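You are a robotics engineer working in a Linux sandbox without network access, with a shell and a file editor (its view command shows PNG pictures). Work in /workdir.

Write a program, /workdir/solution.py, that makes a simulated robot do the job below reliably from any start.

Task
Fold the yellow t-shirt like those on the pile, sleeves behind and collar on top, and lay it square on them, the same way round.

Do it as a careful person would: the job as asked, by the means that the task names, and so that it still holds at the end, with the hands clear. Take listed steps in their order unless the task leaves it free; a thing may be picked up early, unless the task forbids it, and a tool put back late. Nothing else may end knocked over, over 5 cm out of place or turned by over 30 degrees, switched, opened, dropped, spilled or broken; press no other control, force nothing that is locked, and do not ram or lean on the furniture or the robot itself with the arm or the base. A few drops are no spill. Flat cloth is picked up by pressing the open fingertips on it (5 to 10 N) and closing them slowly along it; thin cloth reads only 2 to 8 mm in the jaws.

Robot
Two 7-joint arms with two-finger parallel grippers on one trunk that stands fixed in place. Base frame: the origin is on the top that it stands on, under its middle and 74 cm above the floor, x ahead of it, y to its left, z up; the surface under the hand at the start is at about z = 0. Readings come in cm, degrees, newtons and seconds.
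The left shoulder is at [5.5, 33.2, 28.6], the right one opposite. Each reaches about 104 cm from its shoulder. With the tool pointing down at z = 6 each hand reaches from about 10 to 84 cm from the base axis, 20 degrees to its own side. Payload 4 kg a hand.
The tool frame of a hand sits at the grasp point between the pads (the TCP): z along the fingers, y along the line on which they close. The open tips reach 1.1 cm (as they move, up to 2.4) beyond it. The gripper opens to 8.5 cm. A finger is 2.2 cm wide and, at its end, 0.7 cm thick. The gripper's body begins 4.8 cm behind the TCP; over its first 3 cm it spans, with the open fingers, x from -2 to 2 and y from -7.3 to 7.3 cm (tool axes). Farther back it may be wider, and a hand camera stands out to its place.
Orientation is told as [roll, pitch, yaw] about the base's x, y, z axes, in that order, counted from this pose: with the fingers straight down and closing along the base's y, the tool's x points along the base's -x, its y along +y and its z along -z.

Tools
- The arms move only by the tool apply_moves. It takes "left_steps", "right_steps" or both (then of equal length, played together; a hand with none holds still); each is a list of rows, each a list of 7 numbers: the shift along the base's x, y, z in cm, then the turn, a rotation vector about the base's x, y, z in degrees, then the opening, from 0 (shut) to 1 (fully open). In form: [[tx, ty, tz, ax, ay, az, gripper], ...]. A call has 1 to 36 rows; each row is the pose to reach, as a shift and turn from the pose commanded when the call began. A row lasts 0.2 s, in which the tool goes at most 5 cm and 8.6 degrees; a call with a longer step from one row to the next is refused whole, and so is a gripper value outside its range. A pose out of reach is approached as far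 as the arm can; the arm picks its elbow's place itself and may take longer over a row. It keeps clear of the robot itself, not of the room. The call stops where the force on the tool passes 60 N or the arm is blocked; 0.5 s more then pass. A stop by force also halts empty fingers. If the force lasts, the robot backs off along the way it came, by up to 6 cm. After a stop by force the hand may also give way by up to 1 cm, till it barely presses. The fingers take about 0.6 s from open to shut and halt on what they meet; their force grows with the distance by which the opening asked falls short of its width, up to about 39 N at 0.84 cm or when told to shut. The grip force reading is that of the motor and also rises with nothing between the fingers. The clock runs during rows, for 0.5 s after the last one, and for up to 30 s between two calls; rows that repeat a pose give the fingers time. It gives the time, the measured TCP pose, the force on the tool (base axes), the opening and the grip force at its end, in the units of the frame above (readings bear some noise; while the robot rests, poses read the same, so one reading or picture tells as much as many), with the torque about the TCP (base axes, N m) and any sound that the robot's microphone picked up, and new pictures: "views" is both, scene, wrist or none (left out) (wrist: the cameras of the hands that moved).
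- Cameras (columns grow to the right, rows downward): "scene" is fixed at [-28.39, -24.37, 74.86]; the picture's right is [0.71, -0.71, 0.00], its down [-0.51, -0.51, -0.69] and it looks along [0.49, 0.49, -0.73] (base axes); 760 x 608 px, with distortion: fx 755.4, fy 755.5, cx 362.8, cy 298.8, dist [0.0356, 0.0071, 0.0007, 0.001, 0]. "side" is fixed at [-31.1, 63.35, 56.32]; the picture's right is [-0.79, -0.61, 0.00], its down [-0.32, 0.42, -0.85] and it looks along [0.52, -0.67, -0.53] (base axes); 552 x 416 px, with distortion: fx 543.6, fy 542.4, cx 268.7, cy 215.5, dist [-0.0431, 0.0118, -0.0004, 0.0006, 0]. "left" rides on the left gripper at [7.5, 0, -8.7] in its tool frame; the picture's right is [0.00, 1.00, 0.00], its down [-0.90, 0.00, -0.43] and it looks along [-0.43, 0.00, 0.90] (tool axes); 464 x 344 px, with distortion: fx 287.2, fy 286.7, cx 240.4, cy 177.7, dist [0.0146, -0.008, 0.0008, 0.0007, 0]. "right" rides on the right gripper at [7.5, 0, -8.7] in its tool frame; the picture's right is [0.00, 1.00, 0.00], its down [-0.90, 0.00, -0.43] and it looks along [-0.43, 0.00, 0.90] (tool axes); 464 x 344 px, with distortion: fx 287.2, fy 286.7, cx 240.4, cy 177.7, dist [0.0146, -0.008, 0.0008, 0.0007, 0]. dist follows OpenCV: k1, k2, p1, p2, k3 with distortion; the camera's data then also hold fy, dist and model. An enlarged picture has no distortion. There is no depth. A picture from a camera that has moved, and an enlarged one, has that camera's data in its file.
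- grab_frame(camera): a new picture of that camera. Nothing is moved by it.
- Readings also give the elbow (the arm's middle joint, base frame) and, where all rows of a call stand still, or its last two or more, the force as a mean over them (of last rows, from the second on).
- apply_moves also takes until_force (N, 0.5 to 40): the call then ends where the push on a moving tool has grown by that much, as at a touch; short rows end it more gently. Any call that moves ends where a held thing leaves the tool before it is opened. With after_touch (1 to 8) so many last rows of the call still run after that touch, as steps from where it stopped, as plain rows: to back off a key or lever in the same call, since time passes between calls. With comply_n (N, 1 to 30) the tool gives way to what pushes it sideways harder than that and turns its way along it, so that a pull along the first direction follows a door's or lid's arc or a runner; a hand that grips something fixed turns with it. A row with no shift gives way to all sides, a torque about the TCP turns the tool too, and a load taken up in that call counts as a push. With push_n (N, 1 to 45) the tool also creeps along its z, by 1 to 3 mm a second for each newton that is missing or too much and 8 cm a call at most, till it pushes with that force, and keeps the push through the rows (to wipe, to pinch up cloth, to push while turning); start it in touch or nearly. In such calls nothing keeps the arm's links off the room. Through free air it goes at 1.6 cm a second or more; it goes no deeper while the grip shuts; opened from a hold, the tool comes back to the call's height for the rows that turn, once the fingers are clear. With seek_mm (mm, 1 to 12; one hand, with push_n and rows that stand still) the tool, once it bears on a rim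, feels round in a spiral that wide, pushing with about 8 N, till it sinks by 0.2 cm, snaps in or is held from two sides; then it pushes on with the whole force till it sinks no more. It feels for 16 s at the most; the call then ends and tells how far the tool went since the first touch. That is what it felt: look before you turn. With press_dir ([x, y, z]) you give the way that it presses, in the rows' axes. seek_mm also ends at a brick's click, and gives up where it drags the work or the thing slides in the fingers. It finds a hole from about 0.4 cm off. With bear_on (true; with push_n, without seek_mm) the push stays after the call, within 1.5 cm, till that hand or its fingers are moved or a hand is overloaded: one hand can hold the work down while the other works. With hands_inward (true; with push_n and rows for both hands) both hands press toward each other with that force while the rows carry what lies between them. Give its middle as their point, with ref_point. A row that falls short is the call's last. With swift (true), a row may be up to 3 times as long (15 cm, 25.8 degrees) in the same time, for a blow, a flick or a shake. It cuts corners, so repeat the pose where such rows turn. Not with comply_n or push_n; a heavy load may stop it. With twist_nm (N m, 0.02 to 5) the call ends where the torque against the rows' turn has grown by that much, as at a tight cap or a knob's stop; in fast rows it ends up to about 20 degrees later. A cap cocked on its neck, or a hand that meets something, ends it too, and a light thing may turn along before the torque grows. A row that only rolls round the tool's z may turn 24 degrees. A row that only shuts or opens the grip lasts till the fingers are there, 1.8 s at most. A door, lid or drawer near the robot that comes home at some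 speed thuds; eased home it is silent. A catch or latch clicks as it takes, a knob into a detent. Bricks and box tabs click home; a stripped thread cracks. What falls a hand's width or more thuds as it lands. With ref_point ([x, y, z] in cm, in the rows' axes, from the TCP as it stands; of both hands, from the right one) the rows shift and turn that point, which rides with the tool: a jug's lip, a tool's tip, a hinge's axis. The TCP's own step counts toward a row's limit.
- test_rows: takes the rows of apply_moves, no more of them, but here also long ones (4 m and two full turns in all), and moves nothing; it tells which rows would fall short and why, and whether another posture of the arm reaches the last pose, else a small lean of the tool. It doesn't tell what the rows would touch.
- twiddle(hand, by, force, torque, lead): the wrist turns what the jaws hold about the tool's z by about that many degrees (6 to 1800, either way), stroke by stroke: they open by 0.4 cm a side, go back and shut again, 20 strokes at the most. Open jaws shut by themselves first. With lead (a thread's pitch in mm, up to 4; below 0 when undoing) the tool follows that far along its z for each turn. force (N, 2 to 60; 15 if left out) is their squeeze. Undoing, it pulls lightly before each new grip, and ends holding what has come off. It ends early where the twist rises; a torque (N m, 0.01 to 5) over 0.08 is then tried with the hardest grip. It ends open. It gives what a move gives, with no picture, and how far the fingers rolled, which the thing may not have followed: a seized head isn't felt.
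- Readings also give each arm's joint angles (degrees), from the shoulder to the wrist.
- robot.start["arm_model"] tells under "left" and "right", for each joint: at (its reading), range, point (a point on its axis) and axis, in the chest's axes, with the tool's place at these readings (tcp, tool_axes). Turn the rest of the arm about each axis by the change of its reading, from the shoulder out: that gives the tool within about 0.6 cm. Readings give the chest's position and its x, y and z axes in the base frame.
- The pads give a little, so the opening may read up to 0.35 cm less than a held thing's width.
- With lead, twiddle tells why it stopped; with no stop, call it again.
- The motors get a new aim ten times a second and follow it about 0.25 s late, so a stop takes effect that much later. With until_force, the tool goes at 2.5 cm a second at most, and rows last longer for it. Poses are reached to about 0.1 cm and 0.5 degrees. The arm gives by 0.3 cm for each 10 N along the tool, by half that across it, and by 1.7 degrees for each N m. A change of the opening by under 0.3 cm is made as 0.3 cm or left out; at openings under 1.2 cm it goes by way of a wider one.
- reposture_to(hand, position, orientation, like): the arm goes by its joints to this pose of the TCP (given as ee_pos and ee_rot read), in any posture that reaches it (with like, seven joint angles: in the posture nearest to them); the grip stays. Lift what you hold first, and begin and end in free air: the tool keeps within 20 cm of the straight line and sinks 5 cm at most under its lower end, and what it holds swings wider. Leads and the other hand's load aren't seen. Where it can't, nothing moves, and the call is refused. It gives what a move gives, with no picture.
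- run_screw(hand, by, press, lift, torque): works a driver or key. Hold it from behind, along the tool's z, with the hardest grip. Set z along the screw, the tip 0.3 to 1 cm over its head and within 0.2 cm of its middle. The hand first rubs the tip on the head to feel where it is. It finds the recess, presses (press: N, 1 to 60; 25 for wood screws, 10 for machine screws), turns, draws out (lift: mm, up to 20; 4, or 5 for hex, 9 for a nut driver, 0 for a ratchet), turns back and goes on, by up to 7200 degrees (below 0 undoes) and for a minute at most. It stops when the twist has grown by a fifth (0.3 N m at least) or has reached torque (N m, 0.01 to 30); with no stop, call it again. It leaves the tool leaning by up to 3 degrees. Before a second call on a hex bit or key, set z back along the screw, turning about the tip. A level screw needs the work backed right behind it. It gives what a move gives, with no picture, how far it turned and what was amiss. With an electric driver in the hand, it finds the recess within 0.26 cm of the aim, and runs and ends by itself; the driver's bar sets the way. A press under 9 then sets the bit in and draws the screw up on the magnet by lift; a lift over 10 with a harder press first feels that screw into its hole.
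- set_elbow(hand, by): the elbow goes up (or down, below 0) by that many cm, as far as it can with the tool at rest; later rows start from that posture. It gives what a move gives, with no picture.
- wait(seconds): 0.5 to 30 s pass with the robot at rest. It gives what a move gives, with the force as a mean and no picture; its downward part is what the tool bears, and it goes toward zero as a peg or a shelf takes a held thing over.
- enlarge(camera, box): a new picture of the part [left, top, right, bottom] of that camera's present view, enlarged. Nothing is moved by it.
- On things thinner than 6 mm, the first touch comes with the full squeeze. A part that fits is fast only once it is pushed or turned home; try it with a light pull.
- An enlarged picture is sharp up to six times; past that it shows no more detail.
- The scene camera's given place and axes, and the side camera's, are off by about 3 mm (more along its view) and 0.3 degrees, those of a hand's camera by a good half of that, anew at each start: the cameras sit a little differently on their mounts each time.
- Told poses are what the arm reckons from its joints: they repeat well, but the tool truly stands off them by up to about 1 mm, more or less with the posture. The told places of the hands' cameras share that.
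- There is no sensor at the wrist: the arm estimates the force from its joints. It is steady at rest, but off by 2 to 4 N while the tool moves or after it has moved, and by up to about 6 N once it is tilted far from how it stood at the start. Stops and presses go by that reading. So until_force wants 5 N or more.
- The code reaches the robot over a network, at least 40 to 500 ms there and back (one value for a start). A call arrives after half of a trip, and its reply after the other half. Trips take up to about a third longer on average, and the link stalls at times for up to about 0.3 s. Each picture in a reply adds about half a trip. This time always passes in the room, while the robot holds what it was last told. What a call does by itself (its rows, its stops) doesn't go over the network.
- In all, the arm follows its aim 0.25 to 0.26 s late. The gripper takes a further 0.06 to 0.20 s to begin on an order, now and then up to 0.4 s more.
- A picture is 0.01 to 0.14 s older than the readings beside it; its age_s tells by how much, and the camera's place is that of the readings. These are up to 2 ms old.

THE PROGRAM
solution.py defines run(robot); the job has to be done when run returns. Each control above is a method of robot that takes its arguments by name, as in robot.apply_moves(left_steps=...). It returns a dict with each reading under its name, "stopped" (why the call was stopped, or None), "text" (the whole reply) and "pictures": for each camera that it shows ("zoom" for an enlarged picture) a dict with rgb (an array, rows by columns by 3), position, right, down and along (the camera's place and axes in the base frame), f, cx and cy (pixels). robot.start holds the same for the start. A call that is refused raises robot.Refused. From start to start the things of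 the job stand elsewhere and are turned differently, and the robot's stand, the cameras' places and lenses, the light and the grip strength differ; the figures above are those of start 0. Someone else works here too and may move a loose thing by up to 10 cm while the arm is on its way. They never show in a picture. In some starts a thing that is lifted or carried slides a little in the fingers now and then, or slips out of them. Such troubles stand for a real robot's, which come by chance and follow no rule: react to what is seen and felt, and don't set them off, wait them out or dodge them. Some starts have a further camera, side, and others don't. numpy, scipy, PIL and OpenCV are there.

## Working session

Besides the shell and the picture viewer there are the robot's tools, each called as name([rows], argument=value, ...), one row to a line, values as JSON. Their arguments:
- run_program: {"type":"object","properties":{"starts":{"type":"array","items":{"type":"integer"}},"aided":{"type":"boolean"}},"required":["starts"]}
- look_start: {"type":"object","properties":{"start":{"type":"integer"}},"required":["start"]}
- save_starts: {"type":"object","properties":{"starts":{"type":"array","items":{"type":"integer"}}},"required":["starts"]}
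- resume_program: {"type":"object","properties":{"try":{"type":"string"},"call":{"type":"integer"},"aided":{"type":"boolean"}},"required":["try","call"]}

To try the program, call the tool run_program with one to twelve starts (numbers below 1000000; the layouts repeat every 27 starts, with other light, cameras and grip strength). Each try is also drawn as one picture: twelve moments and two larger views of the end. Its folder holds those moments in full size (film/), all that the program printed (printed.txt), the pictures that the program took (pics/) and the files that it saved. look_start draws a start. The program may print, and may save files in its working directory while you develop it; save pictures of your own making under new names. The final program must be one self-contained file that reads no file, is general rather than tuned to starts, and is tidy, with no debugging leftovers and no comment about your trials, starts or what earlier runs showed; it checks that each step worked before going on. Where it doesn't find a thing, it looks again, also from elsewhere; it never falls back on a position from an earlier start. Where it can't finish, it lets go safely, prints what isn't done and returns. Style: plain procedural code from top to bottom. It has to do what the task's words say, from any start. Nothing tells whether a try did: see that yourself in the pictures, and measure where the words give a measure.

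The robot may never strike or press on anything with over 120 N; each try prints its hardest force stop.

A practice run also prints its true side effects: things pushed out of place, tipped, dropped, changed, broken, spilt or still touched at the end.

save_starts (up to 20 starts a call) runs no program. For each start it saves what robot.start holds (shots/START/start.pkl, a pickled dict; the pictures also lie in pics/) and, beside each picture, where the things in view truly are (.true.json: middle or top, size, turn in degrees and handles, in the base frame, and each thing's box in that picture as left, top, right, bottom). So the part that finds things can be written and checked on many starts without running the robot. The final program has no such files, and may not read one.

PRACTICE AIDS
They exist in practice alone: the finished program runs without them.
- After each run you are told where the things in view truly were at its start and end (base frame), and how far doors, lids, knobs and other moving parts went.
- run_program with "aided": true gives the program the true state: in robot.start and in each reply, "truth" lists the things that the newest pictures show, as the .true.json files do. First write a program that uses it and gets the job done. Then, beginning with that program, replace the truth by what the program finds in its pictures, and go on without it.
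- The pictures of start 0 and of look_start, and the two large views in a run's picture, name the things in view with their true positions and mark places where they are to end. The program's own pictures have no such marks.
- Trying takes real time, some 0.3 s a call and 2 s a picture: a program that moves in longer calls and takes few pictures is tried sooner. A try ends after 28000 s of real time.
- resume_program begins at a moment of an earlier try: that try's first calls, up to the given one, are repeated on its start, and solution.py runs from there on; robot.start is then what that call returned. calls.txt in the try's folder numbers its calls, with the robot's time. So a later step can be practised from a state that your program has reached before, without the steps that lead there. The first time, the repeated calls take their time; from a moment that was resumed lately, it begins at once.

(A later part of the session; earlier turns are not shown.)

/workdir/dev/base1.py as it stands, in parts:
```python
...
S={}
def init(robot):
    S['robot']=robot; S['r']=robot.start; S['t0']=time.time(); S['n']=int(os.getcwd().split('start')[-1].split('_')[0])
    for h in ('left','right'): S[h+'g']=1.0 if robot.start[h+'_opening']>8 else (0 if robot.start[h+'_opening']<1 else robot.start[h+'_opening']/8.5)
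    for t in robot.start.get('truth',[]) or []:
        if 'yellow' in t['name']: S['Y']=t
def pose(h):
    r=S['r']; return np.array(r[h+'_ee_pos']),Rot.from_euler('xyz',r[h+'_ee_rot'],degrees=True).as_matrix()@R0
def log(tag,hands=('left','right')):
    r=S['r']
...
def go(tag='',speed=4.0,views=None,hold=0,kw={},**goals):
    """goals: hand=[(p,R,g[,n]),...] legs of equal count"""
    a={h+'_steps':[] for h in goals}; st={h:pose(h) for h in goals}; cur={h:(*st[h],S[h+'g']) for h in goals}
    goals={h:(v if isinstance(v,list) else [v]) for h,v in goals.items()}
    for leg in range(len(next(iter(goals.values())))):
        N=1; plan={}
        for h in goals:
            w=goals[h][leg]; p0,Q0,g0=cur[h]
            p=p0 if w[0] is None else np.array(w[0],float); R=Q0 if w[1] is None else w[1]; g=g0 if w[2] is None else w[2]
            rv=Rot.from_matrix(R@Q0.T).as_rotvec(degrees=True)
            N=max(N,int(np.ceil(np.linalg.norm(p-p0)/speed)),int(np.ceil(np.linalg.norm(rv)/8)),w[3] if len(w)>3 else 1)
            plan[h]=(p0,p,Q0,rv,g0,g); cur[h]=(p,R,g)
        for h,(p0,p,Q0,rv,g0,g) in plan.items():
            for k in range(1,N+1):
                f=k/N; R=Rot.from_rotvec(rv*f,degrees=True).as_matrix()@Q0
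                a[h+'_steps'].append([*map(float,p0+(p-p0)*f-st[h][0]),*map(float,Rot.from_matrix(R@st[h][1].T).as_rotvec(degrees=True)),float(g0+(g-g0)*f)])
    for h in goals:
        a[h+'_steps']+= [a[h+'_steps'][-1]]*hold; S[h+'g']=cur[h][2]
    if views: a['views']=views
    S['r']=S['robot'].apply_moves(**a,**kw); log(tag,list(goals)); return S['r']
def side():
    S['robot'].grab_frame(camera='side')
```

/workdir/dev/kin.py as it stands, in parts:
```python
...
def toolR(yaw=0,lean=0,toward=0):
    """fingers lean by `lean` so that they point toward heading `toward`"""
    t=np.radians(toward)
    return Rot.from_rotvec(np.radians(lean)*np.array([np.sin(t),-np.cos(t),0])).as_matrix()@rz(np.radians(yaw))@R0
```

View /workdir/dev/v.png

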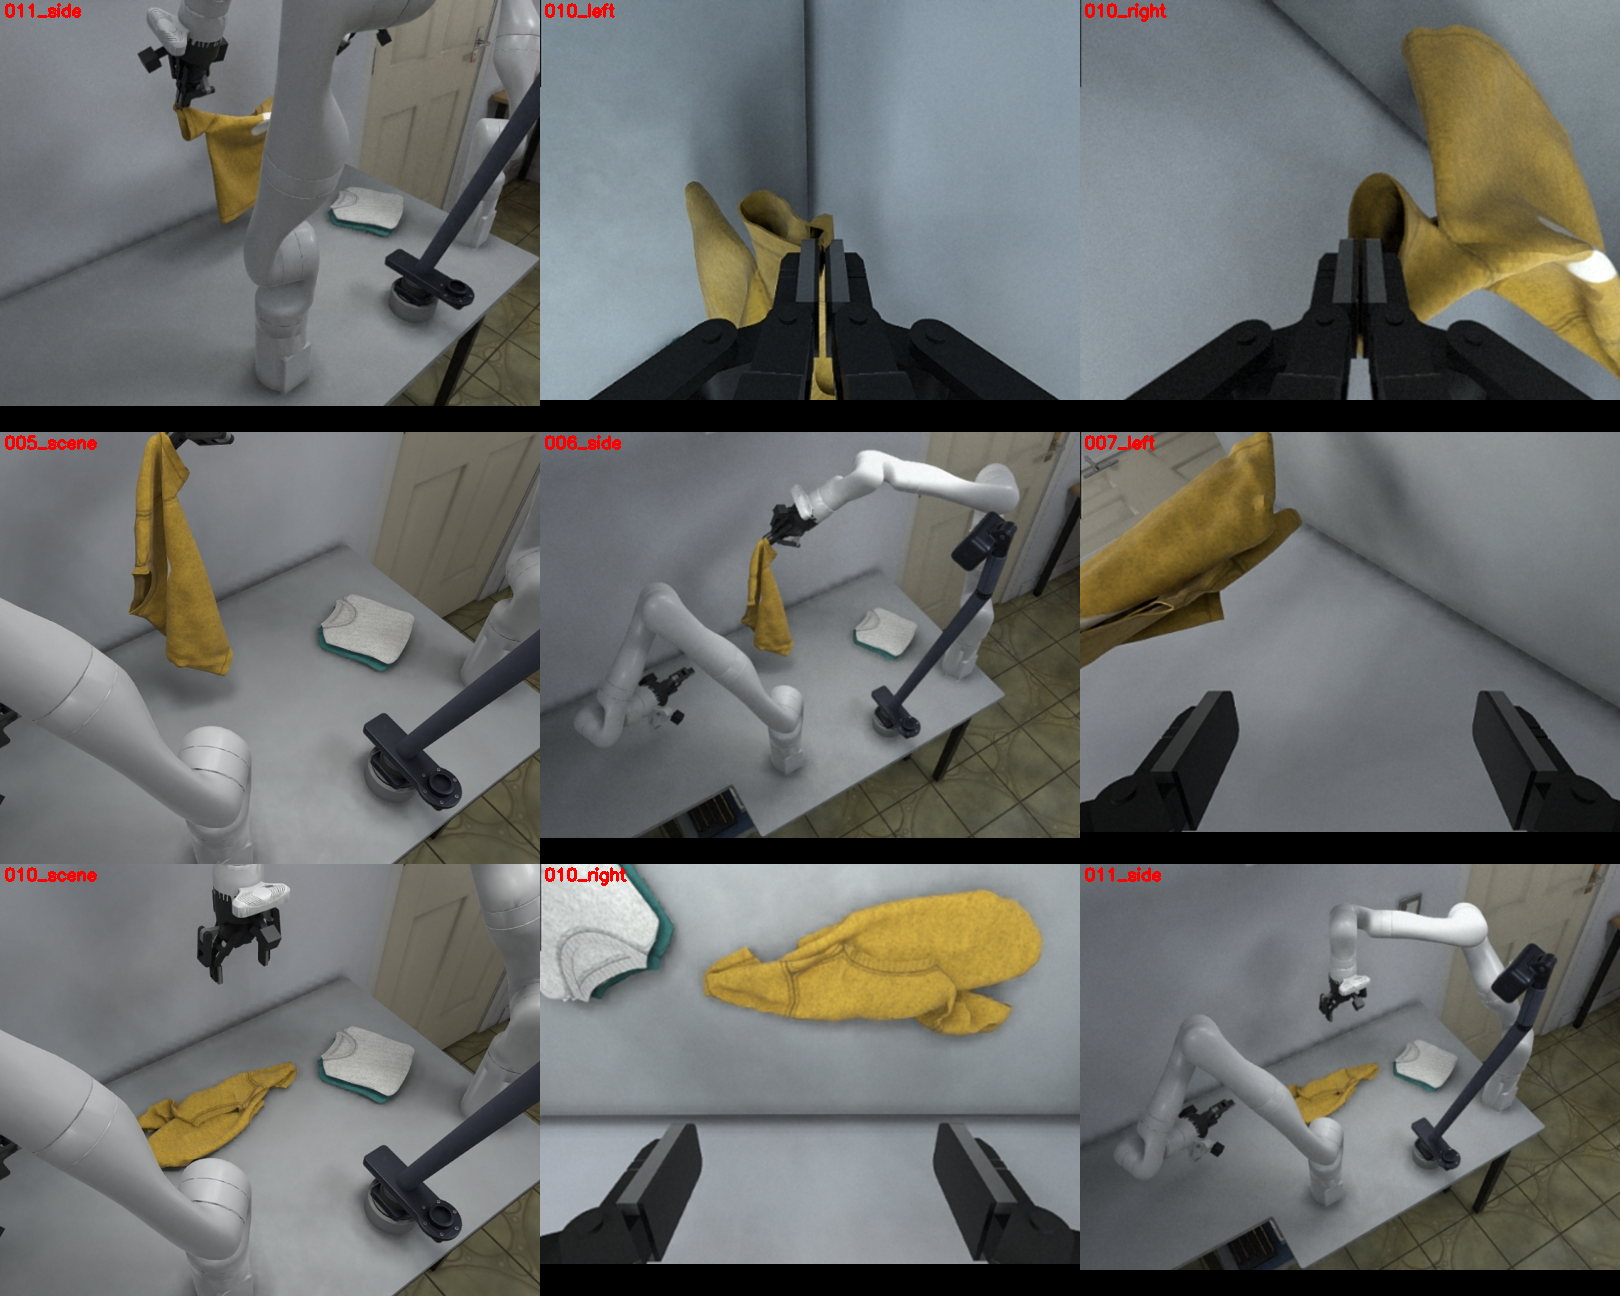

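```bash
cd /workdir; python3 - <<'EOF'
import re
s=open('dev/base1.py').read()
s=s.replace("""def pose(h):
    r=S['r']; return""","""def pose(h):
    if S.get('cmd'+h) is not None: return S['cmd'+h]
    r=S['r']; return""")
s=s.replace("""    S['r']=S['robot'].apply_moves(**a,**kw); log(tag,list(goals)); return S['r']""","""    S['r']=S['robot'].apply_moves(**a,**kw); log(tag,list(goals))
    for h in goals:
        ok=not S['r']['stopped'] and not kw and np.linalg.norm(cur[h][0]-S['r'][h+'_ee_pos'])<1.2 and 'short' not in S['r']['text']
        S['cmd'+h]=cur[h][:2] if ok else None
    if 'short' in S['r']['text']: print('     SHORT:',[l for l in S['r']['text'].split('\\n') if 'short' in l])
    return S['r']""")
open('dev/base1.py','w').write(s)
EOF
cat > solution.py <<'EOF'
import sys; sys.path.insert(0,'/workdir/dev')
from base1 import *
def run(robot):
    init(robot); v=(S['n']//27)%8
    span=[42,44,46,44,44,44,48,44][v]; nclose=[2,2,2,1,3,2,2,2][v]; sp=[3,3,3,3,3,2,3,4.5][v]
    go('above',right=[((16,15,9),toolR(0),0.6),((16,15,6.5),None,None)],left=[((40,45,25),toolR(-90),0.5),(None,None,None)])
    go('down',right=[((16,15,2),None,None)],speed=1,kw=dict(until_force=5))
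    z=pose('right')[0][2]
    go('slide',right=[((40,12,z),None,None,8),((40,12,10),None,None),((40,5,12),toolR(-30),0.4)],views='wrist')
    c=np.array(S['Y']['own_corners'])
    a=c[2]+[0,-0.3,0]; b=c[3]+[-1.5,0.3,0]
    go('down',right=[((a[0],a[1],8),toolR(-90),0.4),((a[0],a[1],2.35),None,None,3)],left=[((b[0],b[1],8),toolR(-120),0.4),((b[0],b[1],2.35),None,None,3)],views='wrist')
    go('close',right=[((a[0],a[1],2.45),None,0,nclose)],left=[((b[0],b[1],2.45),None,0,nclose)],views='wrist')
    y0=17
    go('lift',right=[((42,y0-14,25),toolR(-90,10,30),0),((46,y0-span/2,44),toolR(-90,30,30),0)],left=[((42,y0+14,25),toolR(-90,10,0),0),((46,y0+span/2,44),toolR(-90,30,0),0)],views='both')
    go('lay',speed=sp,right=[((52,y0-span/2,36),toolR(-90,30,30),0),((40,y0-span/2,20),toolR(-90,10,30),0),((20,y0-span/2,4),toolR(-90,0,30),0)],left=[((52,y0+span/2,36),toolR(-90,30,0),0),((40,y0+span/2,20),toolR(-90,0,0),0),((20,y0+span/2,4),toolR(-90,30,200),0)],views='scene')
    go('off',right=[(None,None,0.5,2),((20,y0-span/2,12),None,None),((36,17,34),toolR(-90,20,90+180),1)],left=[(None,None,0.5,2),((22,y0+span/2,12),None,None),((36,52,25),toolR(-90),1)],views='both')
EOF
```

```text
(no output)
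```

run_program(starts=[5,32,59,86,113,140,167,194], aided=true)

```text
start 5: the program ran to its end; ended at 27 s after 8 calls; force stops 0; side effects: none; picture: runs/006_start5/film.png
truly, at the start (base frame, cm): yellow t-shirt middle [13.5, 16.2, 2.3], its own corners (two of the hem, then the upper outer ends) [[4.6, 14.3, 0.2], [11.5, 8.3, 1.5], [18.9, 7.3, 1.1], [10.0, 26.3, 0.1]], the middle of its top edge [24.2, 12.7, 1.4], 24% lying open; folded white t-shirt middle [29.8, -20.4, 3.0], turned -63.0 degrees; folded teal t-shirt middle [29.9, -19.5, 1.0], turned -66.0 degrees
truly, at the end (base frame, cm): yellow t-shirt middle [28.8, 17.2, 0.7], its own corners (two of the hem, then the upper outer ends) [[46.0, 32.3, 0.2], [45.1, 2.6, 0.8], [20.9, -3.7, 1.1], [20.7, 38.2, 0.4]], the middle of its top edge [30.3, 16.9, 0.6], 70% lying open
 [48.8, 37.7, 1.3, 89.4, -1.1, 52.8, 102.8]
     own [[26.7, 11.5, 0.2], [34.3, 5.6, 0.5], [42.5, 3.9, 0.7], [33.8, 23.4, 0.1]] neck [47.5, 9.1, 1.4] open 0.24 top 5.2 c [37.0, 13.1, 1.8]
[99s real, t=11.6] down 
     right [42.52, 3.6, 2.48] [-0.4, 0.2, -89.8] F [-2.1, 0.4, 5.5] open 3.49 1.0 [53.8, 47.9, 15.0, 91.6, -16.9, 42.9, 59.2]
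     left [32.3, 23.62, 2.52] [0.1, 0.0, -119.9] F [-0.2, -1.0, 6.3] open 3.36 0.3 [18.4, 31.7, -1.2, 137.7, 3.4, 10.5, -82.8]
     own [[26.7, 11.5, 0.2], [34.4, 5.6, 0.6], [42.2, 4.1, 0.1], [34.0, 23.5, 0.0]] neck [47.5, 9.1, 1.4] open 0.24 top 5.0 c [37.0, 13.1, 1.8]
[125s real, t=13.6] close 
     right [42.48, 3.59, 2.58] [-0.1, 0.5, -89.8] F [-3.3, 2.7, 5.8] open 0.2 27.0 [53.7, 47.5, 14.8, 92.2, -16.9, 42.2, 59.3]
     left [32.42, 23.59, 2.65] [0.2, 0.2, -120.0] F [0.8, -0.1, 6.3] open 0.15 34.3 [18.8, 31.5, -0.9, 137.5, 3.4, 10.7, -82.9]
     own [[26.7, 11.5, 0.2], [34.4, 5.7, 0.8], [42.5, 4.6, 0.7], [32.9, 24.1, 0.0]] neck [47.4, 9.4, 1.7] open 0.24 top 5.1 c [36.7, 13.3, 1.8]
[176s real, t=17.0] lift 
     right [45.97, -4.06, 43.99] [26.3, 14.7, -86.8] F [-2.1, 0.0, 0.0] open 0.2 26.9 [59.4, 3.1, 22.9, 86.7, 2.3, 60.8, 52.3]
     left [46.0, 37.95, 43.99] [29.8, 0.1, -89.9] F [-1.2, -1.3, -0.3] open 0.15 34.4 [5.3, -9.3, 13.5, 97.8, -2.2, 61.7, -81.1]
     own [[46.7, 30.5, 13.6], [45.9, 2.2, 15.7], [46.7, -2.7, 42.6], [47.5, 38.7, 40.7]] neck [52.7, 16.4, 33.2] open 0.27 top 44.9 c [46.2, 17.0, 32.0]
[225s real, t=21.8] lay 
     right [19.97, -4.12, 3.88] [0.0, -0.1, -90.0] F [-0.1, 1.7, 0.1] open 0.2 26.8 [74.0, 31.5, 13.2, 130.0, -19.8, 20.4, 46.1]
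     left [19.92, 37.96, 3.97] [-28.6, -9.7, -87.5] F [2.0, -0.8, 0.7] open 0.15 35.2 [-11.0, 37.9, 12.0, 134.3, -9.5, 39.0, -58.6]
     own [[46.0, 32.3, 0.2], [45.1, 2.6, 0.8], [20.0, -3.1, 2.0], [19.1, 38.0, 0.7]] neck [30.3, 16.9, 0.6] open 0.7 top 4.5 c [28.7, 17.3, 0.8]
[248s real, t=27.3] off 
     right [34.29, 14.77, 31.69] [0.1, -17.7, -89.9] F [-1.5, -0.2, 1.1] open 8.53 0.0 [66.3, 51.6, 12.1, 26.6, 0.0, 117.5, 32.7]
     left [36.04, 51.93, 24.99] [0.0, 0.3, -89.9] F [-0.1, -0.5, -0.2] open 8.53 0.0 [-15.0, 10.0, 20.4, 107.1, -3.6, 63.4, -53.5]
     own [[46.0, 32.3, 0.2], [45.1, 2.6, 0.8], [20.9, -3.7, 1.1], [20.7, 38.2, 0.4]] neck [30.3, 16.9, 0.6] open 0.7 top 2.9 c [28.8, 17.2, 0.7]
     SHORT: ['right hand out of reach, approached as far as the arm can: row 14 (row 14: joint 6 at its end (1 is at the shoulder); short by 3.6 cm and 2.0 degrees)']

start 32: the program ran to its end; ended at 32 s after 8 calls; force stops 0; side effects: none; picture: runs/006_start32/film.png
truly, at the start (base frame, cm): yellow t-shirt middle [13.5, 16.2, 2.3], its own corners (two of the hem, then the upper outer ends) [[4.6, 14.3, 0.2], [11.5, 8.3, 1.5], [18.9, 7.3, 1.1], [10.0, 26.3, 0.1]], the middle of its top edge [24.2, 12.8, 1.4], 24% lying open; folded white t-shirt middle [29.8, -20.3, 3.0], turned -63.0 degrees; folded teal t-shirt middle [29.9, -19.5, 1.0], turned -66.0 degrees
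truly, at the end (base frame, cm): yellow t-shirt middle [29.2, 17.5, 0.7], its own corners (two of the hem, then the upper outer ends) [[46.4, 32.7, 0.2], [46.5, 3.3, 0.8], [20.8, -4.6, 0.9], [20.2, 38.8, 0.5]], the middle of its top edge [28.8, 17.0, 0.6], 74% lying open
.6, 39.7, -18.9, 88.6, 14.8, 54.3, 89.8]
     own [[26.5, 11.5, 0.2], [34.4, 5.8, 0.3], [42.1, 3.6, 0.9], [33.9, 23.5, 0.1]] neck [47.4, 9.0, 1.5] open 0.24 top 5.2 c [36.9, 13.2, 1.8]
[104s real, t=12.3] down 
     right [42.2, 3.36, 2.44] [-0.5, 0.3, -89.9] F [-2.7, -0.6, 6.5] open 3.4 0.2 [43.3, 47.2, -2.2, 92.0, 1.6, 40.9, 44.1]
     left [32.42, 23.77, 2.53] [-0.2, 0.0, -119.8] F [-0.4, -0.5, 4.7] open 3.36 0.1 [25.9, 31.8, 9.0, 137.6, -22.9, 12.0, -55.9]
     own [[26.5, 11.6, 0.2], [34.4, 5.9, 0.7], [42.1, 3.6, 0.4], [34.1, 23.5, 0.0]] neck [47.4, 9.0, 1.5] open 0.24 top 4.8 c [36.9, 13.3, 1.7]
[187s real, t=18.8] close 
     right [42.06, 3.29, 2.56] [-0.2, 0.1, -90.2] F [-2.3, 1.0, 7.0] open 0.2 36.6 [43.7, 46.9, -1.9, 92.4, 1.8, 40.7, 43.4]
     left [32.49, 23.75, 2.61] [-0.1, 0.0, -120.0] F [-0.4, -1.9, 5.6] open 0.2 24.5 [25.7, 31.7, 8.9, 137.6, -22.9, 12.1, -55.7]
     own [[26.5, 11.5, 0.2], [34.5, 6.2, 0.8], [42.1, 3.9, 0.7], [33.1, 24.1, 0.0]] neck [47.4, 9.7, 1.8] open 0.24 top 4.9 c [36.5, 13.7, 1.8]
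[236s real, t=22.4] lift 
     right [45.95, -5.07, 43.93] [26.4, 14.5, -86.5] F [-1.6, -1.8, 2.2] open 0.2 36.6 [37.8, 2.7, 0.9, 87.0, 3.8, 60.7, 52.2]
     left [45.99, 39.01, 44.06] [29.9, 0.0, -90.0] F [-0.9, -2.5, 1.8] open 0.15 24.7 [34.8, -12.6, 37.2, 98.1, 6.4, 62.1, -87.7]
     own [[45.1, 30.0, 14.0], [46.7, 2.9, 14.7], [46.7, -4.0, 42.5], [47.3, 39.5, 41.2]] neck [51.1, 16.7, 34.1] open 0.23 top 44.2 c [46.5, 17.4, 32.1]
[278s real, t=27.3] lay 
     right [19.98, -5.03, 3.85] [-0.3, 0.2, -89.9] F [-2.1, 0.5, 1.4] open 0.2 36.1 [61.7, 30.9, -1.5, 131.2, 1.2, 17.9, 26.0]
     left [19.96, 38.98, 4.1] [-28.8, -10.0, -87.5] F [2.8, 0.9, -1.5] open 0.15 24.1 [3.7, 41.9, 35.3, 134.0, -25.4, 44.6, -36.0]
     own [[46.4, 32.7, 0.2], [46.5, 3.3, 0.8], [20.0, -4.4, 2.1], [19.0, 38.8, 1.0]] neck [28.4, 17.1, 0.6] open 0.73 top 3.7 c [29.0, 17.5, 0.8]
[293s real, t=31.8] off 
     right [34.38, 14.69, 31.7] [-0.2, -17.4, -90.2] F [-0.5, -1.7, 1.5] open 8.48 0.1 [65.9, 51.3, 11.8, 27.1, -0.2, 117.1, 32.4]
     left [36.01, 52.01, 25.09] [-0.4, -0.2, -90.0] F [-1.0, -2.2, 0.0] open 8.48 0.0 [9.2, 13.1, 51.1, 107.1, -11.1, 65.4, -44.1]
     own [[46.4, 32.7, 0.2], [46.5, 3.3, 0.8], [20.8, -4.6, 0.9], [20.2, 38.8, 0.5]] neck [28.8, 17.0, 0.6] open 0.74 top 3.0 c [29.2, 17.5, 0.7]
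     SHORT: ['right hand out of reach, approached as far as the arm can: row 14 (row 14: joint 6 at its end (1 is at the shoulder); short by 3.5 cm and 2.0 degrees)']

start 59: the program ran to its end; ended at 30 s after 8 calls; force stops 0; side effects: none; picture: runs/006_start59/film.png
truly, at the start (base frame, cm): yellow t-shirt middle [13.5, 16.2, 2.3], its own corners (two of the hem, then the upper outer ends) [[4.6, 14.3, 0.2], [11.5, 8.3, 1.5], [18.9, 7.3, 1.1], [10.0, 26.3, 0.1]], the middle of its top edge [24.2, 12.7, 1.4], 24% lying open; folded white t-shirt middle [29.8, -20.4, 3.0], turned -63.0 degrees; folded teal t-shirt middle [29.9, -19.5, 1.0], turned -66.0 degrees
truly, at the end (base frame, cm): yellow t-shirt middle [26.8, 17.0, 0.7], its own corners (two of the hem, then the upper outer ends) [[44.3, 31.7, 0.2], [43.4, 3.1, 0.2], [20.4, -5.2, 1.1], [19.8, 39.2, 0.5]], the middle of its top edge [27.4, 17.4, 0.6], 70% lying open
 37.7, 3.5, 89.6, -2.7, 52.7, 104.2]
     own [[26.5, 11.6, 0.2], [34.1, 5.7, 0.2], [42.4, 3.9, 0.7], [33.7, 23.4, 0.1]] neck [47.4, 9.1, 1.4] open 0.24 top 5.2 c [36.8, 13.1, 1.8]
[108s real, t=12.6] down 
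     right [42.47, 3.57, 2.51] [-0.4, 0.2, -90.1] F [0.5, -0.1, 5.2] open 3.4 0.3 [55.0, 48.0, 17.0, 91.8, -19.3, 43.3, 60.8]
     left [32.18, 23.7, 2.56] [-0.2, -0.2, -119.8] F [-2.1, -0.5, 3.9] open 3.51 0.1 [18.1, 31.7, -1.3, 137.7, 2.8, 10.8, -82.1]
     own [[26.5, 11.6, 0.2], [34.3, 5.8, 0.6], [42.1, 4.2, 0.1], [33.9, 23.4, 0.0]] neck [47.4, 9.1, 1.4] open 0.24 top 4.9 c [36.8, 13.2, 1.7]
[148s real, t=15.3] close 
     right [42.42, 3.62, 2.61] [-0.3, 0.4, -90.2] F [0.5, 0.7, 5.1] open 0.2 38.5 [55.0, 47.8, 17.0, 92.0, -19.3, 43.0, 60.7]
     left [32.33, 23.62, 2.64] [0.1, 0.1, -120.1] F [2.2, -1.1, 3.7] open 0.15 43.7 [18.6, 31.5, -1.0, 137.6, 2.9, 10.8, -82.2]
     own [[26.5, 11.6, 0.2], [34.4, 6.0, 0.6], [42.4, 4.7, 0.7], [32.8, 24.1, 0.0]] neck [47.3, 9.7, 1.6] open 0.24 top 4.9 c [36.5, 13.5, 1.7]
[204s real, t=19.1] lift 
     right [45.91, -6.07, 43.87] [26.5, 14.4, -86.8] F [0.2, 1.6, -0.7] open 0.15 38.7 [61.1, 1.3, 26.3, 88.7, 2.4, 60.3, 54.1]
     left [45.98, 40.0, 43.97] [29.7, -0.2, -90.2] F [1.6, -1.1, -1.8] open 0.15 43.7 [2.5, -8.7, 15.5, 97.2, -5.2, 62.4, -75.2]
     own [[46.8, 30.1, 14.9], [45.9, 2.2, 16.5], [46.7, -4.5, 42.4], [47.5, 40.9, 40.6]] neck [50.9, 17.1, 35.6] open 0.21 top 44.8 c [46.6, 17.1, 33.8]
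[255s real, t=24.4] lay 
     right [19.92, -6.13, 3.84] [0.0, -0.1, -90.1] F [1.2, 1.8, 0.2] open 0.15 38.0 [73.9, 30.6, 15.1, 133.4, -24.6, 18.5, 52.5]
     left [19.94, 39.99, 4.02] [-28.5, -9.9, -87.3] F [1.0, -0.4, -3.9] open 0.15 44.1 [-12.3, 38.3, 15.4, 133.0, -9.4, 40.2, -54.3]
     own [[44.4, 31.7, 0.2], [43.4, 3.1, 0.2], [19.9, -5.1, 1.9], [18.2, 39.9, 0.8]] neck [27.4, 17.5, 0.6] open 0.68 top 4.4 c [26.9, 17.2, 0.9]
[275s real, t=29.7] off 
     right [34.29, 14.61, 31.67] [-0.1, -17.7, -90.1] F [0.4, 0.7, -0.5] open 8.53 0.1 [67.3, 51.3, 17.2, 27.5, -3.7, 117.1, 33.9]
     left [36.02, 52.08, 25.03] [-0.1, -0.1, -89.8] F [-1.3, 1.1, -1.6] open 8.53 0.0 [-13.3, 10.3, 22.9, 106.9, -4.4, 63.8, -52.3]
     own [[44.3, 31.7, 0.2], [43.4, 3.1, 0.2], [20.4, -5.2, 1.1], [19.8, 39.2, 0.5]] neck [27.4, 17.4, 0.6] open 0.7 top 2.5 c [26.8, 17.0, 0.7]
     SHORT: ['right hand out of reach, approached as far as the arm can: row 14 (row 14: joint 6 at its end (1 is at the shoulder); short by 3.6 cm and 2.0 degrees)']

start 86: the program ran to its end; ended at 28 s after 8 calls; force stops 0; side effects: none; picture: runs/006_start86/film.png
truly, at the start (base frame, cm): yellow t-shirt middle [13.5, 16.2, 2.3], its own corners (two of the hem, then the upper outer ends) [[4.6, 14.3, 0.2], [11.5, 8.3, 1.5], [18.9, 7.3, 1.1], [10.0, 26.3, 0.1]], the middle of its top edge [24.2, 12.7, 1.4], 24% lying open; folded white t-shirt middle [29.8, -20.4, 3.0], turned -63.0 degrees; folded teal t-shirt middle [29.9, -19.5, 1.0], turned -66.0 degrees
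truly, at the end (base frame, cm): yellow t-shirt middle [28.2, 17.0, 0.7], its own corners (two of the hem, then the upper outer ends) [[45.9, 31.8, 0.2], [45.1, 2.7, 0.2], [20.8, -4.8, 1.2], [20.0, 38.6, 0.3]], the middle of its top edge [28.6, 16.9, 0.6], 71% lying open
 2.4, 89.2, -1.8, 53.1, 103.7]
     own [[26.4, 11.4, 0.2], [34.2, 5.7, 0.3], [42.3, 3.9, 0.7], [33.7, 23.4, 0.1]] neck [47.4, 9.1, 1.4] open 0.24 top 5.2 c [36.9, 13.1, 1.8]
[108s real, t=11.9] down 
     right [42.34, 3.52, 2.46] [-0.7, -0.1, -89.9] F [-1.7, -3.1, 4.9] open 3.48 0.8 [54.8, 48.1, 16.6, 91.6, -18.6, 43.6, 60.4]
     left [32.15, 23.7, 2.52] [0.2, 0.0, -119.7] F [-0.8, -0.1, 5.6] open 3.36 0.1 [21.1, 31.6, 2.3, 138.1, -6.6, 10.2, -72.9]
     own [[26.4, 11.4, 0.2], [34.4, 5.8, 0.6], [42.1, 4.2, 0.1], [33.9, 23.4, 0.0]] neck [47.4, 9.0, 1.4] open 0.24 top 4.8 c [36.8, 13.2, 1.7]
[130s real, t=13.4] close 
     right [42.26, 3.6, 2.55] [-0.3, 0.0, -89.9] F [-1.3, -1.5, 5.6] open 0.2 44.6 [55.1, 47.9, 16.7, 91.9, -18.5, 43.2, 60.1]
     left [32.29, 23.61, 2.62] [0.1, 0.1, -120.2] F [0.3, -1.2, 6.2] open 0.2 44.9 [21.2, 31.5, 2.4, 137.8, -6.4, 10.7, -72.7]
     own [[26.4, 11.4, 0.2], [34.4, 6.0, 0.4], [42.3, 4.5, 0.7], [32.8, 24.0, 0.0]] neck [47.3, 9.7, 1.7] open 0.24 top 4.9 c [36.5, 13.5, 1.8]
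[183s real, t=16.9] lift 
     right [45.95, -5.14, 43.87] [26.1, 14.4, -86.7] F [-0.6, -0.2, -3.4] open 0.2 44.8 [60.3, 2.3, 24.9, 87.6, 2.0, 60.8, 53.7]
     left [45.94, 39.02, 44.03] [29.6, 0.0, -90.1] F [0.7, -0.7, -0.3] open 0.17 44.9 [14.1, -9.8, 22.4, 97.6, -0.9, 62.1, -80.6]
     own [[46.3, 30.5, 14.3], [47.5, 2.4, 15.9], [46.7, -3.8, 42.5], [46.8, 39.6, 40.7]] neck [47.3, 16.6, 33.6] open 0.17 top 44.7 c [46.3, 17.0, 32.9]
[235s real, t=21.9] lay 
     right [19.91, -5.09, 3.85] [-0.3, -0.3, -90.0] F [1.8, -1.3, -1.1] open 0.2 44.7 [73.9, 31.2, 14.3, 131.4, -22.4, 20.0, 49.7]
     left [19.98, 39.01, 4.01] [-28.5, -9.9, -87.3] F [-0.7, -0.4, 0.9] open 0.17 44.6 [-5.7, 39.1, 22.2, 133.8, -16.1, 40.9, -48.1]
     own [[45.9, 31.8, 0.2], [45.1, 2.7, 0.2], [19.9, -4.1, 1.9], [18.3, 38.5, 0.8]] neck [28.5, 16.9, 0.6] open 0.7 top 4.4 c [28.2, 17.1, 0.8]
[261s real, t=27.3] off 
     right [34.32, 14.65, 31.56] [-0.3, -18.0, -90.1] F [-0.5, -2.6, -1.3] open 8.47 0.1 [66.3, 51.9, 13.1, 26.4, -0.9, 117.9, 32.9]
     left [35.97, 52.04, 24.99] [-0.1, 0.1, -90.0] F [-0.4, -1.1, -0.1] open 8.53 0.0 [-5.2, 10.6, 32.5, 107.3, -6.2, 63.8, -50.1]
     own [[45.9, 31.8, 0.2], [45.1, 2.7, 0.2], [20.8, -4.8, 1.2], [20.0, 38.6, 0.3]] neck [28.6, 16.9, 0.6] open 0.71 top 2.7 c [28.2, 17.0, 0.7]
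     SHORT: ['right hand out of reach, approached as far as the arm can: row 14 (row 14: joint 6 at its end (1 is at the shoulder); short by 3.6 cm and 2.0 degrees)']

start 113: the program ran to its end; ended at 32 s after 8 calls; force stops 0; side effects: none; picture: runs/006_start113/film.png
truly, at the start (base frame, cm): yellow t-shirt middle [13.5, 16.2, 2.3], its own corners (two of the hem, then the upper outer ends) [[4.6, 14.3, 0.2], [11.5, 8.3, 1.5], [18.9, 7.3, 1.1], [10.0, 26.3, 0.1]], the middle of its top edge [24.2, 12.8, 1.4], 24% lying open; folded white t-shirt middle [29.8, -20.3, 3.0], turned -63.0 degrees; folded teal t-shirt middle [29.9, -19.5, 1.0], turned -66.0 degrees
truly, at the end (base frame, cm): yellow t-shirt middle [28.3, 17.0, 0.7], its own corners (two of the hem, then the upper outer ends) [[46.1, 31.2, 0.2], [43.6, 1.6, 0.5], [19.5, -4.3, 0.8], [20.3, 38.7, 0.7]], the middle of its top edge [29.1, 17.0, 0.6], 73% lying open
7.8, 3.8, 89.4, -2.9, 53.1, 104.8]
     own [[26.5, 11.4, 0.2], [34.2, 5.6, 0.3], [42.4, 3.9, 0.6], [33.5, 23.3, 0.1]] neck [47.4, 9.1, 1.4] open 0.24 top 5.2 c [36.8, 13.0, 1.8]
[102s real, t=11.7] down 
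     right [42.43, 3.53, 2.45] [-0.4, 0.1, -89.7] F [0.4, -0.4, 6.6] open 3.41 0.5 [54.5, 48.0, 16.1, 91.8, -18.1, 43.0, 60.2]
     left [32.04, 23.54, 2.52] [0.2, 0.0, -120.1] F [0.0, -0.8, 8.1] open 3.41 1.0 [22.5, 31.5, 3.8, 138.4, -11.2, 10.1, -68.2]
     own [[26.5, 11.4, 0.2], [34.4, 5.7, 0.8], [42.5, 3.9, 0.2], [33.7, 23.3, 0.0]] neck [47.4, 9.1, 1.4] open 0.24 top 4.8 c [36.7, 13.1, 1.7]
[209s real, t=19.0] close 
     right [42.33, 3.61, 2.54] [-0.5, 0.3, -89.7] F [0.6, -3.7, 5.8] open 0.2 21.7 [54.4, 47.8, 15.9, 91.8, -18.1, 43.1, 60.2]
     left [32.15, 23.51, 2.61] [0.3, -0.2, -120.3] F [1.5, -1.7, 7.4] open 0.29 6.0 [22.0, 31.4, 3.4, 138.1, -11.2, 10.5, -67.8]
     own [[26.4, 11.4, 0.2], [34.4, 6.1, 0.9], [42.3, 4.4, 0.9], [32.7, 23.9, 0.0]] neck [47.3, 9.8, 1.8] open 0.24 top 4.8 c [36.4, 13.6, 1.7]
[251s real, t=22.3] lift 
     right [45.89, -5.2, 43.86] [26.0, 14.1, -86.4] F [0.5, -0.9, -1.3] open 0.2 21.4 [61.5, 2.4, 26.2, 87.4, 1.9, 61.2, 54.3]
     left [46.03, 38.95, 43.93] [29.5, 0.0, -90.1] F [0.0, -0.7, -0.3] open 0.15 42.3 [19.0, -10.1, 26.1, 97.6, 0.5, 62.1, -82.0]
     own [[45.6, 30.0, 13.9], [47.1, 1.9, 16.3], [46.5, -4.0, 42.6], [47.8, 39.7, 40.9]] neck [51.2, 16.8, 33.8] open 0.23 top 44.9 c [46.3, 16.9, 32.6]
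[290s real, t=27.1] lay 
     right [19.93, -5.18, 3.83] [-0.2, -0.1, -89.8] F [0.3, -0.4, 0.1] open 0.2 21.7 [74.0, 31.1, 14.5, 131.7, -23.0, 19.6, 50.5]
     left [19.98, 38.93, 3.92] [-28.7, -10.1, -87.6] F [0.0, -1.8, 1.8] open 0.15 42.5 [-2.9, 40.0, 25.7, 133.8, -18.9, 41.7, -44.4]
     own [[46.1, 31.2, 0.2], [43.6, 1.6, 0.5], [19.9, -4.4, 2.2], [19.0, 38.9, 0.7]] neck [29.0, 17.0, 0.7] open 0.71 top 4.7 c [28.2, 17.0, 0.8]
[303s real, t=32.1] off 
     right [34.27, 14.58, 31.59] [-0.5, -17.9, -89.8] F [1.1, 0.3, 0.9] open 8.51 0.1 [66.4, 51.6, 13.6, 27.0, -1.3, 117.5, 33.3]
     left [36.04, 52.0, 24.99] [-0.1, -0.1, -89.9] F [-1.6, -1.6, -0.9] open 8.51 0.0 [-1.4, 11.2, 37.3, 107.2, -7.5, 64.2, -48.6]
     own [[46.1, 31.2, 0.2], [43.6, 1.6, 0.5], [19.5, -4.3, 0.8], [20.3, 38.7, 0.7]] neck [29.1, 17.0, 0.6] open 0.73 top 2.6 c [28.3, 17.0, 0.7]
     SHORT: ['right hand out of reach, approached as far as the arm can: row 14 (row 14: joint 6 at its end (1 is at the shoulder); short by 3.6 cm and 2.0 degrees)']

start 140: the program ran to its end; ended at 30 s after 8 calls; force stops 0; side effects: none; picture: runs/006_start140/film.png
truly, at the start (base frame, cm): yellow t-shirt middle [13.5, 16.2, 2.3], its own corners (two of the hem, then the upper outer ends) [[4.6, 14.3, 0.2], [11.5, 8.3, 1.5], [18.9, 7.3, 1.1], [10.0, 26.3, 0.1]], the middle of its top edge [24.2, 12.8, 1.4], 24% lying open; folded white t-shirt middle [29.8, -20.3, 3.0], turned -63.0 degrees; folded teal t-shirt middle [29.9, -19.5, 1.0], turned -66.0 degrees
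truly, at the end (base frame, cm): yellow t-shirt middle [27.6, 17.2, 0.6], its own corners (two of the hem, then the upper outer ends) [[44.3, 30.6, 0.3], [44.4, 2.9, 0.7], [20.8, -4.2, 1.0], [20.4, 38.6, 0.1]], the middle of its top edge [29.1, 16.9, 0.6], 70% lying open
 [50.0, 37.6, 3.4, 89.7, -2.7, 52.4, 104.0]
     own [[26.6, 11.5, 0.2], [34.5, 5.6, 0.2], [42.3, 3.7, 0.9], [33.7, 23.3, 0.1]] neck [47.4, 9.0, 1.5] open 0.24 top 5.2 c [36.9, 13.0, 1.9]
[110s real, t=12.4] down 
     right [42.32, 3.38, 2.43] [-0.1, 0.3, -90.2] F [-1.9, 1.2, 5.4] open 3.4 0.3 [54.8, 47.7, 16.5, 92.7, -18.7, 42.1, 60.4]
     left [32.19, 23.48, 2.54] [-0.1, 0.0, -120.2] F [-0.8, -0.1, 4.8] open 3.56 0.1 [19.4, 31.7, -0.4, 137.7, 1.3, 10.7, -80.8]
     own [[26.6, 11.5, 0.2], [34.5, 5.7, 0.5], [42.1, 3.9, 0.2], [33.9, 23.3, 0.0]] neck [47.4, 9.0, 1.5] open 0.24 top 4.8 c [36.8, 13.1, 1.7]
[141s real, t=14.5] close 
     right [42.31, 3.36, 2.51] [0.0, 0.5, -90.2] F [-1.7, 1.0, 5.1] open 0.2 42.6 [54.7, 47.4, 16.4, 93.0, -18.7, 41.8, 60.4]
     left [32.22, 23.45, 2.63] [0.3, -0.1, -120.4] F [0.7, -0.2, 4.9] open 0.2 36.1 [18.9, 31.5, -0.8, 137.9, 1.3, 10.4, -80.5]
     own [[26.5, 11.5, 0.2], [34.5, 6.1, 0.7], [42.3, 4.5, 0.9], [32.7, 23.9, 0.0]] neck [47.3, 9.8, 1.8] open 0.24 top 4.8 c [36.4, 13.6, 1.7]
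[193s real, t=17.9] lift 
     right [45.98, -5.13, 43.91] [26.6, 14.8, -86.5] F [0.5, 1.2, 1.6] open 0.2 41.0 [61.7, 1.9, 26.4, 88.2, 1.9, 60.1, 53.9]
     left [45.9, 39.02, 44.02] [29.6, 0.0, -90.1] F [0.3, 1.5, -2.4] open 0.16 36.0 [5.9, -9.2, 16.1, 97.5, -3.0, 62.2, -78.6]
     own [[46.7, 31.2, 14.9], [47.0, 3.0, 16.1], [46.6, -3.6, 42.8], [47.0, 39.4, 40.7]] neck [53.0, 16.6, 35.4] open 0.26 top 44.7 c [46.5, 17.3, 33.2]
[262s real, t=24.3] lay 
     right [19.94, -5.1, 3.86] [0.1, 0.1, -90.1] F [0.3, 1.2, 0.1] open 0.2 41.6 [74.2, 31.0, 14.6, 131.9, -23.3, 19.3, 50.4]
     left [19.95, 38.93, 4.0] [-28.4, -9.8, -87.6] F [-0.6, -1.5, 1.0] open 0.16 35.4 [-10.1, 38.1, 15.6, 133.9, -10.9, 39.7, -54.6]
     own [[44.3, 30.6, 0.3], [44.4, 2.9, 0.7], [20.0, -3.9, 2.2], [18.8, 38.7, 0.6]] neck [29.1, 16.9, 0.6] open 0.69 top 4.3 c [27.6, 17.3, 0.8]
[280s real, t=29.3] off 
     right [34.42, 14.65, 31.76] [0.1, -17.8, -90.2] F [-0.5, -1.5, 0.6] open 8.52 0.1 [66.2, 51.5, 12.5, 26.7, -0.2, 117.5, 32.7]
     left [35.93, 51.95, 25.01] [-0.3, 0.0, -90.2] F [-0.6, -0.9, -1.3] open 8.52 0.0 [-12.2, 10.2, 23.9, 107.1, -4.4, 63.9, -52.1]
     own [[44.3, 30.6, 0.3], [44.4, 2.9, 0.7], [20.8, -4.2, 1.0], [20.4, 38.6, 0.1]] neck [29.1, 16.9, 0.6] open 0.7 top 2.7 c [27.6, 17.2, 0.6]
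     SHORT: ['right hand out of reach, approached as far as the arm can: row 14 (row 14: joint 6 at its end (1 is at the shoulder); short by 3.5 cm and 2.0 degrees)']

start 167: the program ran to its end; ended at 31 s after 8 calls; force stops 0; side effects: none; picture: runs/006_start167/film.png
truly, at the start (base frame, cm): yellow t-shirt middle [13.5, 16.2, 2.3], its own corners (two of the hem, then the upper outer ends) [[4.6, 14.3, 0.2], [11.5, 8.3, 1.5], [18.9, 7.3, 1.1], [10.0, 26.3, 0.1]], the middle of its top edge [24.2, 12.8, 1.4], 24% lying open; folded white t-shirt middle [29.8, -20.3, 3.0], turned -63.0 degrees; folded teal t-shirt middle [29.9, -19.5, 1.0], turned -66.0 degrees
truly, at the end (base frame, cm): yellow t-shirt middle [26.3, 17.1, 0.6], its own corners (two of the hem, then the upper outer ends) [[43.3, 32.2, 0.2], [43.3, 2.9, 0.7], [20.5, -5.5, 1.0], [19.3, 38.6, 0.6]], the middle of its top edge [26.5, 17.2, 0.6], 71% lying open
51.6, 37.8, 5.9, 89.5, -4.5, 52.9, 105.7]
     own [[26.5, 11.5, 0.2], [34.2, 5.7, 0.3], [42.5, 3.9, 0.6], [33.7, 23.4, 0.1]] neck [47.5, 9.2, 1.4] open 0.24 top 5.2 c [36.9, 13.1, 1.8]
[98s real, t=11.5] down 
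     right [42.61, 3.58, 2.49] [0.0, 0.0, -90.0] F [-1.7, 1.0, 3.7] open 3.44 0.5 [55.6, 48.2, 17.8, 91.7, -19.4, 43.2, 60.9]
     left [32.25, 23.69, 2.49] [0.5, -0.2, -120.0] F [0.8, -0.6, 6.9] open 3.52 2.2 [14.7, 31.9, -5.5, 138.1, 15.3, 10.0, -94.5]
     own [[26.5, 11.5, 0.2], [34.4, 5.8, 0.6], [42.2, 4.3, 0.1], [34.0, 23.4, 0.0]] neck [47.5, 9.1, 1.4] open 0.24 top 4.8 c [36.9, 13.2, 1.7]
[180s real, t=17.5] close 
     right [42.51, 3.59, 2.58] [-0.2, 0.1, -90.2] F [-2.4, -1.5, 4.7] open 0.24 20.9 [55.4, 48.0, 17.6, 91.8, -19.5, 43.3, 60.9]
     left [32.38, 23.62, 2.61] [0.3, -0.1, -120.2] F [1.5, -1.7, 6.3] open 0.2 9.3 [14.7, 31.8, -5.8, 137.5, 15.2, 10.9, -94.4]
     own [[26.5, 11.5, 0.2], [34.5, 6.1, 0.4], [42.6, 4.1, 0.4], [32.8, 24.1, 0.0]] neck [47.4, 9.7, 1.7] open 0.24 top 4.9 c [36.6, 13.5, 1.7]
[226s real, t=20.7] lift 
     right [46.01, -7.07, 43.95] [26.4, 14.2, -86.9] F [0.0, 1.3, -3.0] open 0.2 19.7 [63.3, 0.5, 29.6, 89.2, 2.2, 60.7, 55.4]
     left [46.01, 41.01, 44.02] [29.8, 0.1, -90.0] F [-1.7, -0.9, -2.3] open 0.2 9.3 [-13.9, -7.7, 3.6, 96.6, -9.1, 62.7, -70.2]
     own [[48.2, 30.8, 15.7], [47.8, 2.8, 16.9], [47.0, -6.1, 42.2], [47.6, 41.5, 40.7]] neck [50.1, 17.4, 36.2] open 0.19 top 44.2 c [46.9, 17.4, 34.3]
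[272s real, t=25.4] lay 
     right [19.98, -7.12, 3.92] [0.1, -0.5, -90.3] F [-2.0, 0.2, 0.9] open 0.2 20.2 [74.6, 30.3, 16.9, 134.6, -26.5, 18.4, 55.3]
     left [19.99, 40.99, 4.04] [-28.4, -9.9, -87.6] F [1.9, -0.6, 1.8] open 0.2 9.2 [-21.8, 37.9, 4.7, 132.0, 0.3, 40.1, -63.9]
     own [[43.6, 32.2, 0.2], [43.3, 2.9, 0.7], [20.0, -6.6, 1.7], [18.2, 40.5, 0.9]] neck [26.4, 17.4, 0.6] open 0.69 top 3.9 c [26.4, 17.4, 0.9]
[287s real, t=30.6] off 
     right [34.41, 14.46, 31.63] [-0.1, -18.1, -90.0] F [-2.0, 0.5, -0.9] open 8.52 0.0 [66.2, 51.5, 12.7, 27.1, -0.3, 117.4, 33.0]
     left [36.05, 52.0, 24.99] [-0.1, 0.1, -90.2] F [-1.0, 0.3, -0.4] open 8.52 0.0 [-25.3, 10.0, 8.3, 106.6, -1.4, 63.5, -55.7]
     own [[43.3, 32.2, 0.2], [43.3, 2.9, 0.7], [20.5, -5.5, 1.0], [19.3, 38.6, 0.6]] neck [26.5, 17.2, 0.6] open 0.71 top 2.6 c [26.3, 17.1, 0.6]
     SHORT: ['right hand out of reach, approached as far as the arm can: row 15 (row 15: joint 6 at its end (1 is at the shoulder); short by 3.7 cm and 2.0 degrees)']

start 194: the program ran to its end; ended at 30 s after 8 calls; force stops 0; side effects: none; picture: runs/006_start194/film.png
truly, at the start (base frame, cm): yellow t-shirt middle [13.5, 16.2, 2.3], its own corners (two of the hem, then the upper outer ends) [[4.6, 14.3, 0.2], [11.5, 8.3, 1.5], [18.9, 7.3, 1.1], [10.0, 26.3, 0.1]], the middle of its top edge [24.2, 12.7, 1.4], 24% lying open; folded white t-shirt middle [29.8, -20.4, 3.0], turned -63.0 degrees; folded teal t-shirt middle [29.9, -19.5, 1.0], turned -66.0 degrees
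truly, at the end (base frame, cm): yellow t-shirt middle [28.1, 17.2, 0.7], its own corners (two of the hem, then the upper outer ends) [[45.5, 32.2, 0.2], [45.2, 2.7, 0.7], [20.5, -4.4, 1.3], [19.4, 38.8, 0.6]], the middle of its top edge [28.3, 17.1, 0.6], 72% lying open
0.4, 37.9, 4.1, 88.9, -3.2, 53.5, 104.7]
     own [[26.7, 11.4, 0.2], [34.4, 5.6, 0.3], [42.6, 3.9, 0.7], [33.7, 23.3, 0.1]] neck [47.6, 9.1, 1.4] open 0.24 top 5.2 c [37.0, 13.0, 1.8]
[107s real, t=12.9] down 
     right [42.64, 3.63, 2.48] [-0.4, 0.1, -90.0] F [0.4, 0.0, 3.7] open 3.47 0.5 [54.3, 48.1, 16.1, 91.3, -18.0, 43.3, 59.9]
     left [32.22, 23.47, 2.53] [0.3, -0.1, -119.8] F [0.0, 1.4, 5.8] open 3.33 0.6 [15.3, 32.0, -5.5, 137.8, 15.1, 10.5, -95.1]
     own [[26.7, 11.4, 0.2], [34.6, 5.7, 0.7], [42.3, 4.2, 0.1], [33.9, 23.4, 0.0]] neck [47.6, 9.1, 1.4] open 0.24 top 4.8 c [36.9, 13.1, 1.8]
[148s real, t=15.6] close 
     right [42.6, 3.61, 2.59] [-0.5, 0.4, -90.1] F [0.3, -0.5, 4.1] open 0.24 30.4 [54.1, 47.9, 15.8, 91.5, -18.1, 43.3, 60.1]
     left [32.27, 23.48, 2.6] [0.2, -0.1, -120.2] F [-0.4, -1.1, 5.8] open 0.16 31.1 [15.3, 31.8, -5.6, 137.6, 15.2, 11.0, -94.8]
     own [[26.7, 11.4, 0.2], [34.6, 5.8, 0.6], [42.6, 4.6, 0.7], [32.9, 23.9, 0.0]] neck [47.5, 9.6, 1.7] open 0.24 top 5.0 c [36.7, 13.3, 1.8]
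[199s real, t=19.3] lift 
     right [46.02, -5.04, 43.97] [26.2, 14.4, -86.4] F [-0.9, 2.1, -0.3] open 0.19 31.4 [60.2, 2.5, 25.0, 87.3, 1.7, 61.0, 54.2]
     left [46.02, 38.99, 43.98] [29.8, -0.2, -90.1] F [-0.5, 2.3, -0.4] open 0.16 31.0 [-11.8, -8.3, 2.0, 97.2, -7.6, 62.3, -74.3]
     own [[49.0, 30.1, 14.4], [46.7, 1.9, 16.0], [46.8, -3.6, 42.6], [47.2, 39.5, 41.5]] neck [49.9, 16.5, 33.6] open 0.2 top 44.8 c [46.7, 17.0, 32.9]
[243s real, t=24.2] lay 
     right [20.07, -5.05, 3.98] [-0.3, 0.0, -90.1] F [0.2, 0.5, -0.1] open 0.19 30.9 [73.6, 30.9, 14.3, 131.4, -22.6, 20.1, 50.0]
     left [20.07, 39.0, 4.02] [-28.4, -9.6, -87.4] F [1.2, -0.5, 2.7] open 0.16 31.0 [-19.8, 37.6, 2.6, 133.2, -0.5, 39.0, -67.4]
     own [[45.5, 32.2, 0.2], [45.3, 2.7, 0.7], [20.0, -4.0, 2.1], [19.0, 39.0, 1.2]] neck [28.3, 17.0, 0.6] open 0.7 top 4.6 c [28.1, 17.2, 0.8]
[260s real, t=29.6] off 
     right [34.41, 14.72, 31.79] [0.1, -17.6, -90.1] F [-1.4, 1.3, -0.1] open 8.51 0.2 [67.3, 51.6, 17.3, 26.7, -3.8, 117.5, 34.0]
     left [36.05, 51.99, 25.07] [0.0, 0.2, -90.0] F [0.6, 0.3, 0.0] open 8.51 0.1 [-26.1, 9.9, 7.4, 106.7, -1.2, 63.4, -56.1]
     own [[45.5, 32.2, 0.2], [45.2, 2.7, 0.7], [20.5, -4.4, 1.3], [19.4, 38.8, 0.6]] neck [28.3, 17.1, 0.6] open 0.72 top 2.7 c [28.1, 17.2, 0.7]
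     SHORT: ['right hand out of reach, approached as far as the arm can: row 14 (row 14: joint 6 at its end (1 is at the shoulder); short by 3.5 cm and 3.0 degrees)']
```

```bash
cd /workdir/runs; ls -la --time-style=full-iso 006*/solution.py 006*/printed.txt | awk '{print $7,$9}'; ls 006_start5/pics
```

```text
23:42:38.607144220 006_start113/printed.txt
23:37:33.935246785 006_start113/solution.py
23:42:17.655143454 006_start140/printed.txt
23:37:36.524433361 006_start140/solution.py
23:42:24.287143697 006_start167/printed.txt
23:37:36.202512730 006_start167/solution.py
23:42:26.499143778 006_start194/printed.txt
23:38:05.487354985 006_start194/solution.py
23:42:28.931143866 006_start32/printed.txt
23:37:34.764943196 006_start32/solution.py
23:42:12.275143258 006_start5/printed.txt
23:38:03.851510502 006_start5/solution.py
23:42:11.031143212 006_start59/printed.txt
23:37:34.655842562 006_start59/solution.py
23:41:58.847142767 006_start86/printed.txt
23:37:37.020863961 006_start86/solution.py
000_left.json
000_left.png
000_right.json
000_right.png
000_scene.json
000_scene.png
000_side.json
000_side.png
004_right.json
004_right.png
005_left.json
005_left.png
005_right.json
005_right.png
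007_left.json
007_left.png
007_right.json
007_right.png
008_left.json
008_left.png
008_right.json
008_right.png
008_scene.json
008_scene.png
009_scene.json
009_scene.png
010_left.json
010_left.png
010_right.json
010_right.png
010_scene.json
010_scene.png
```

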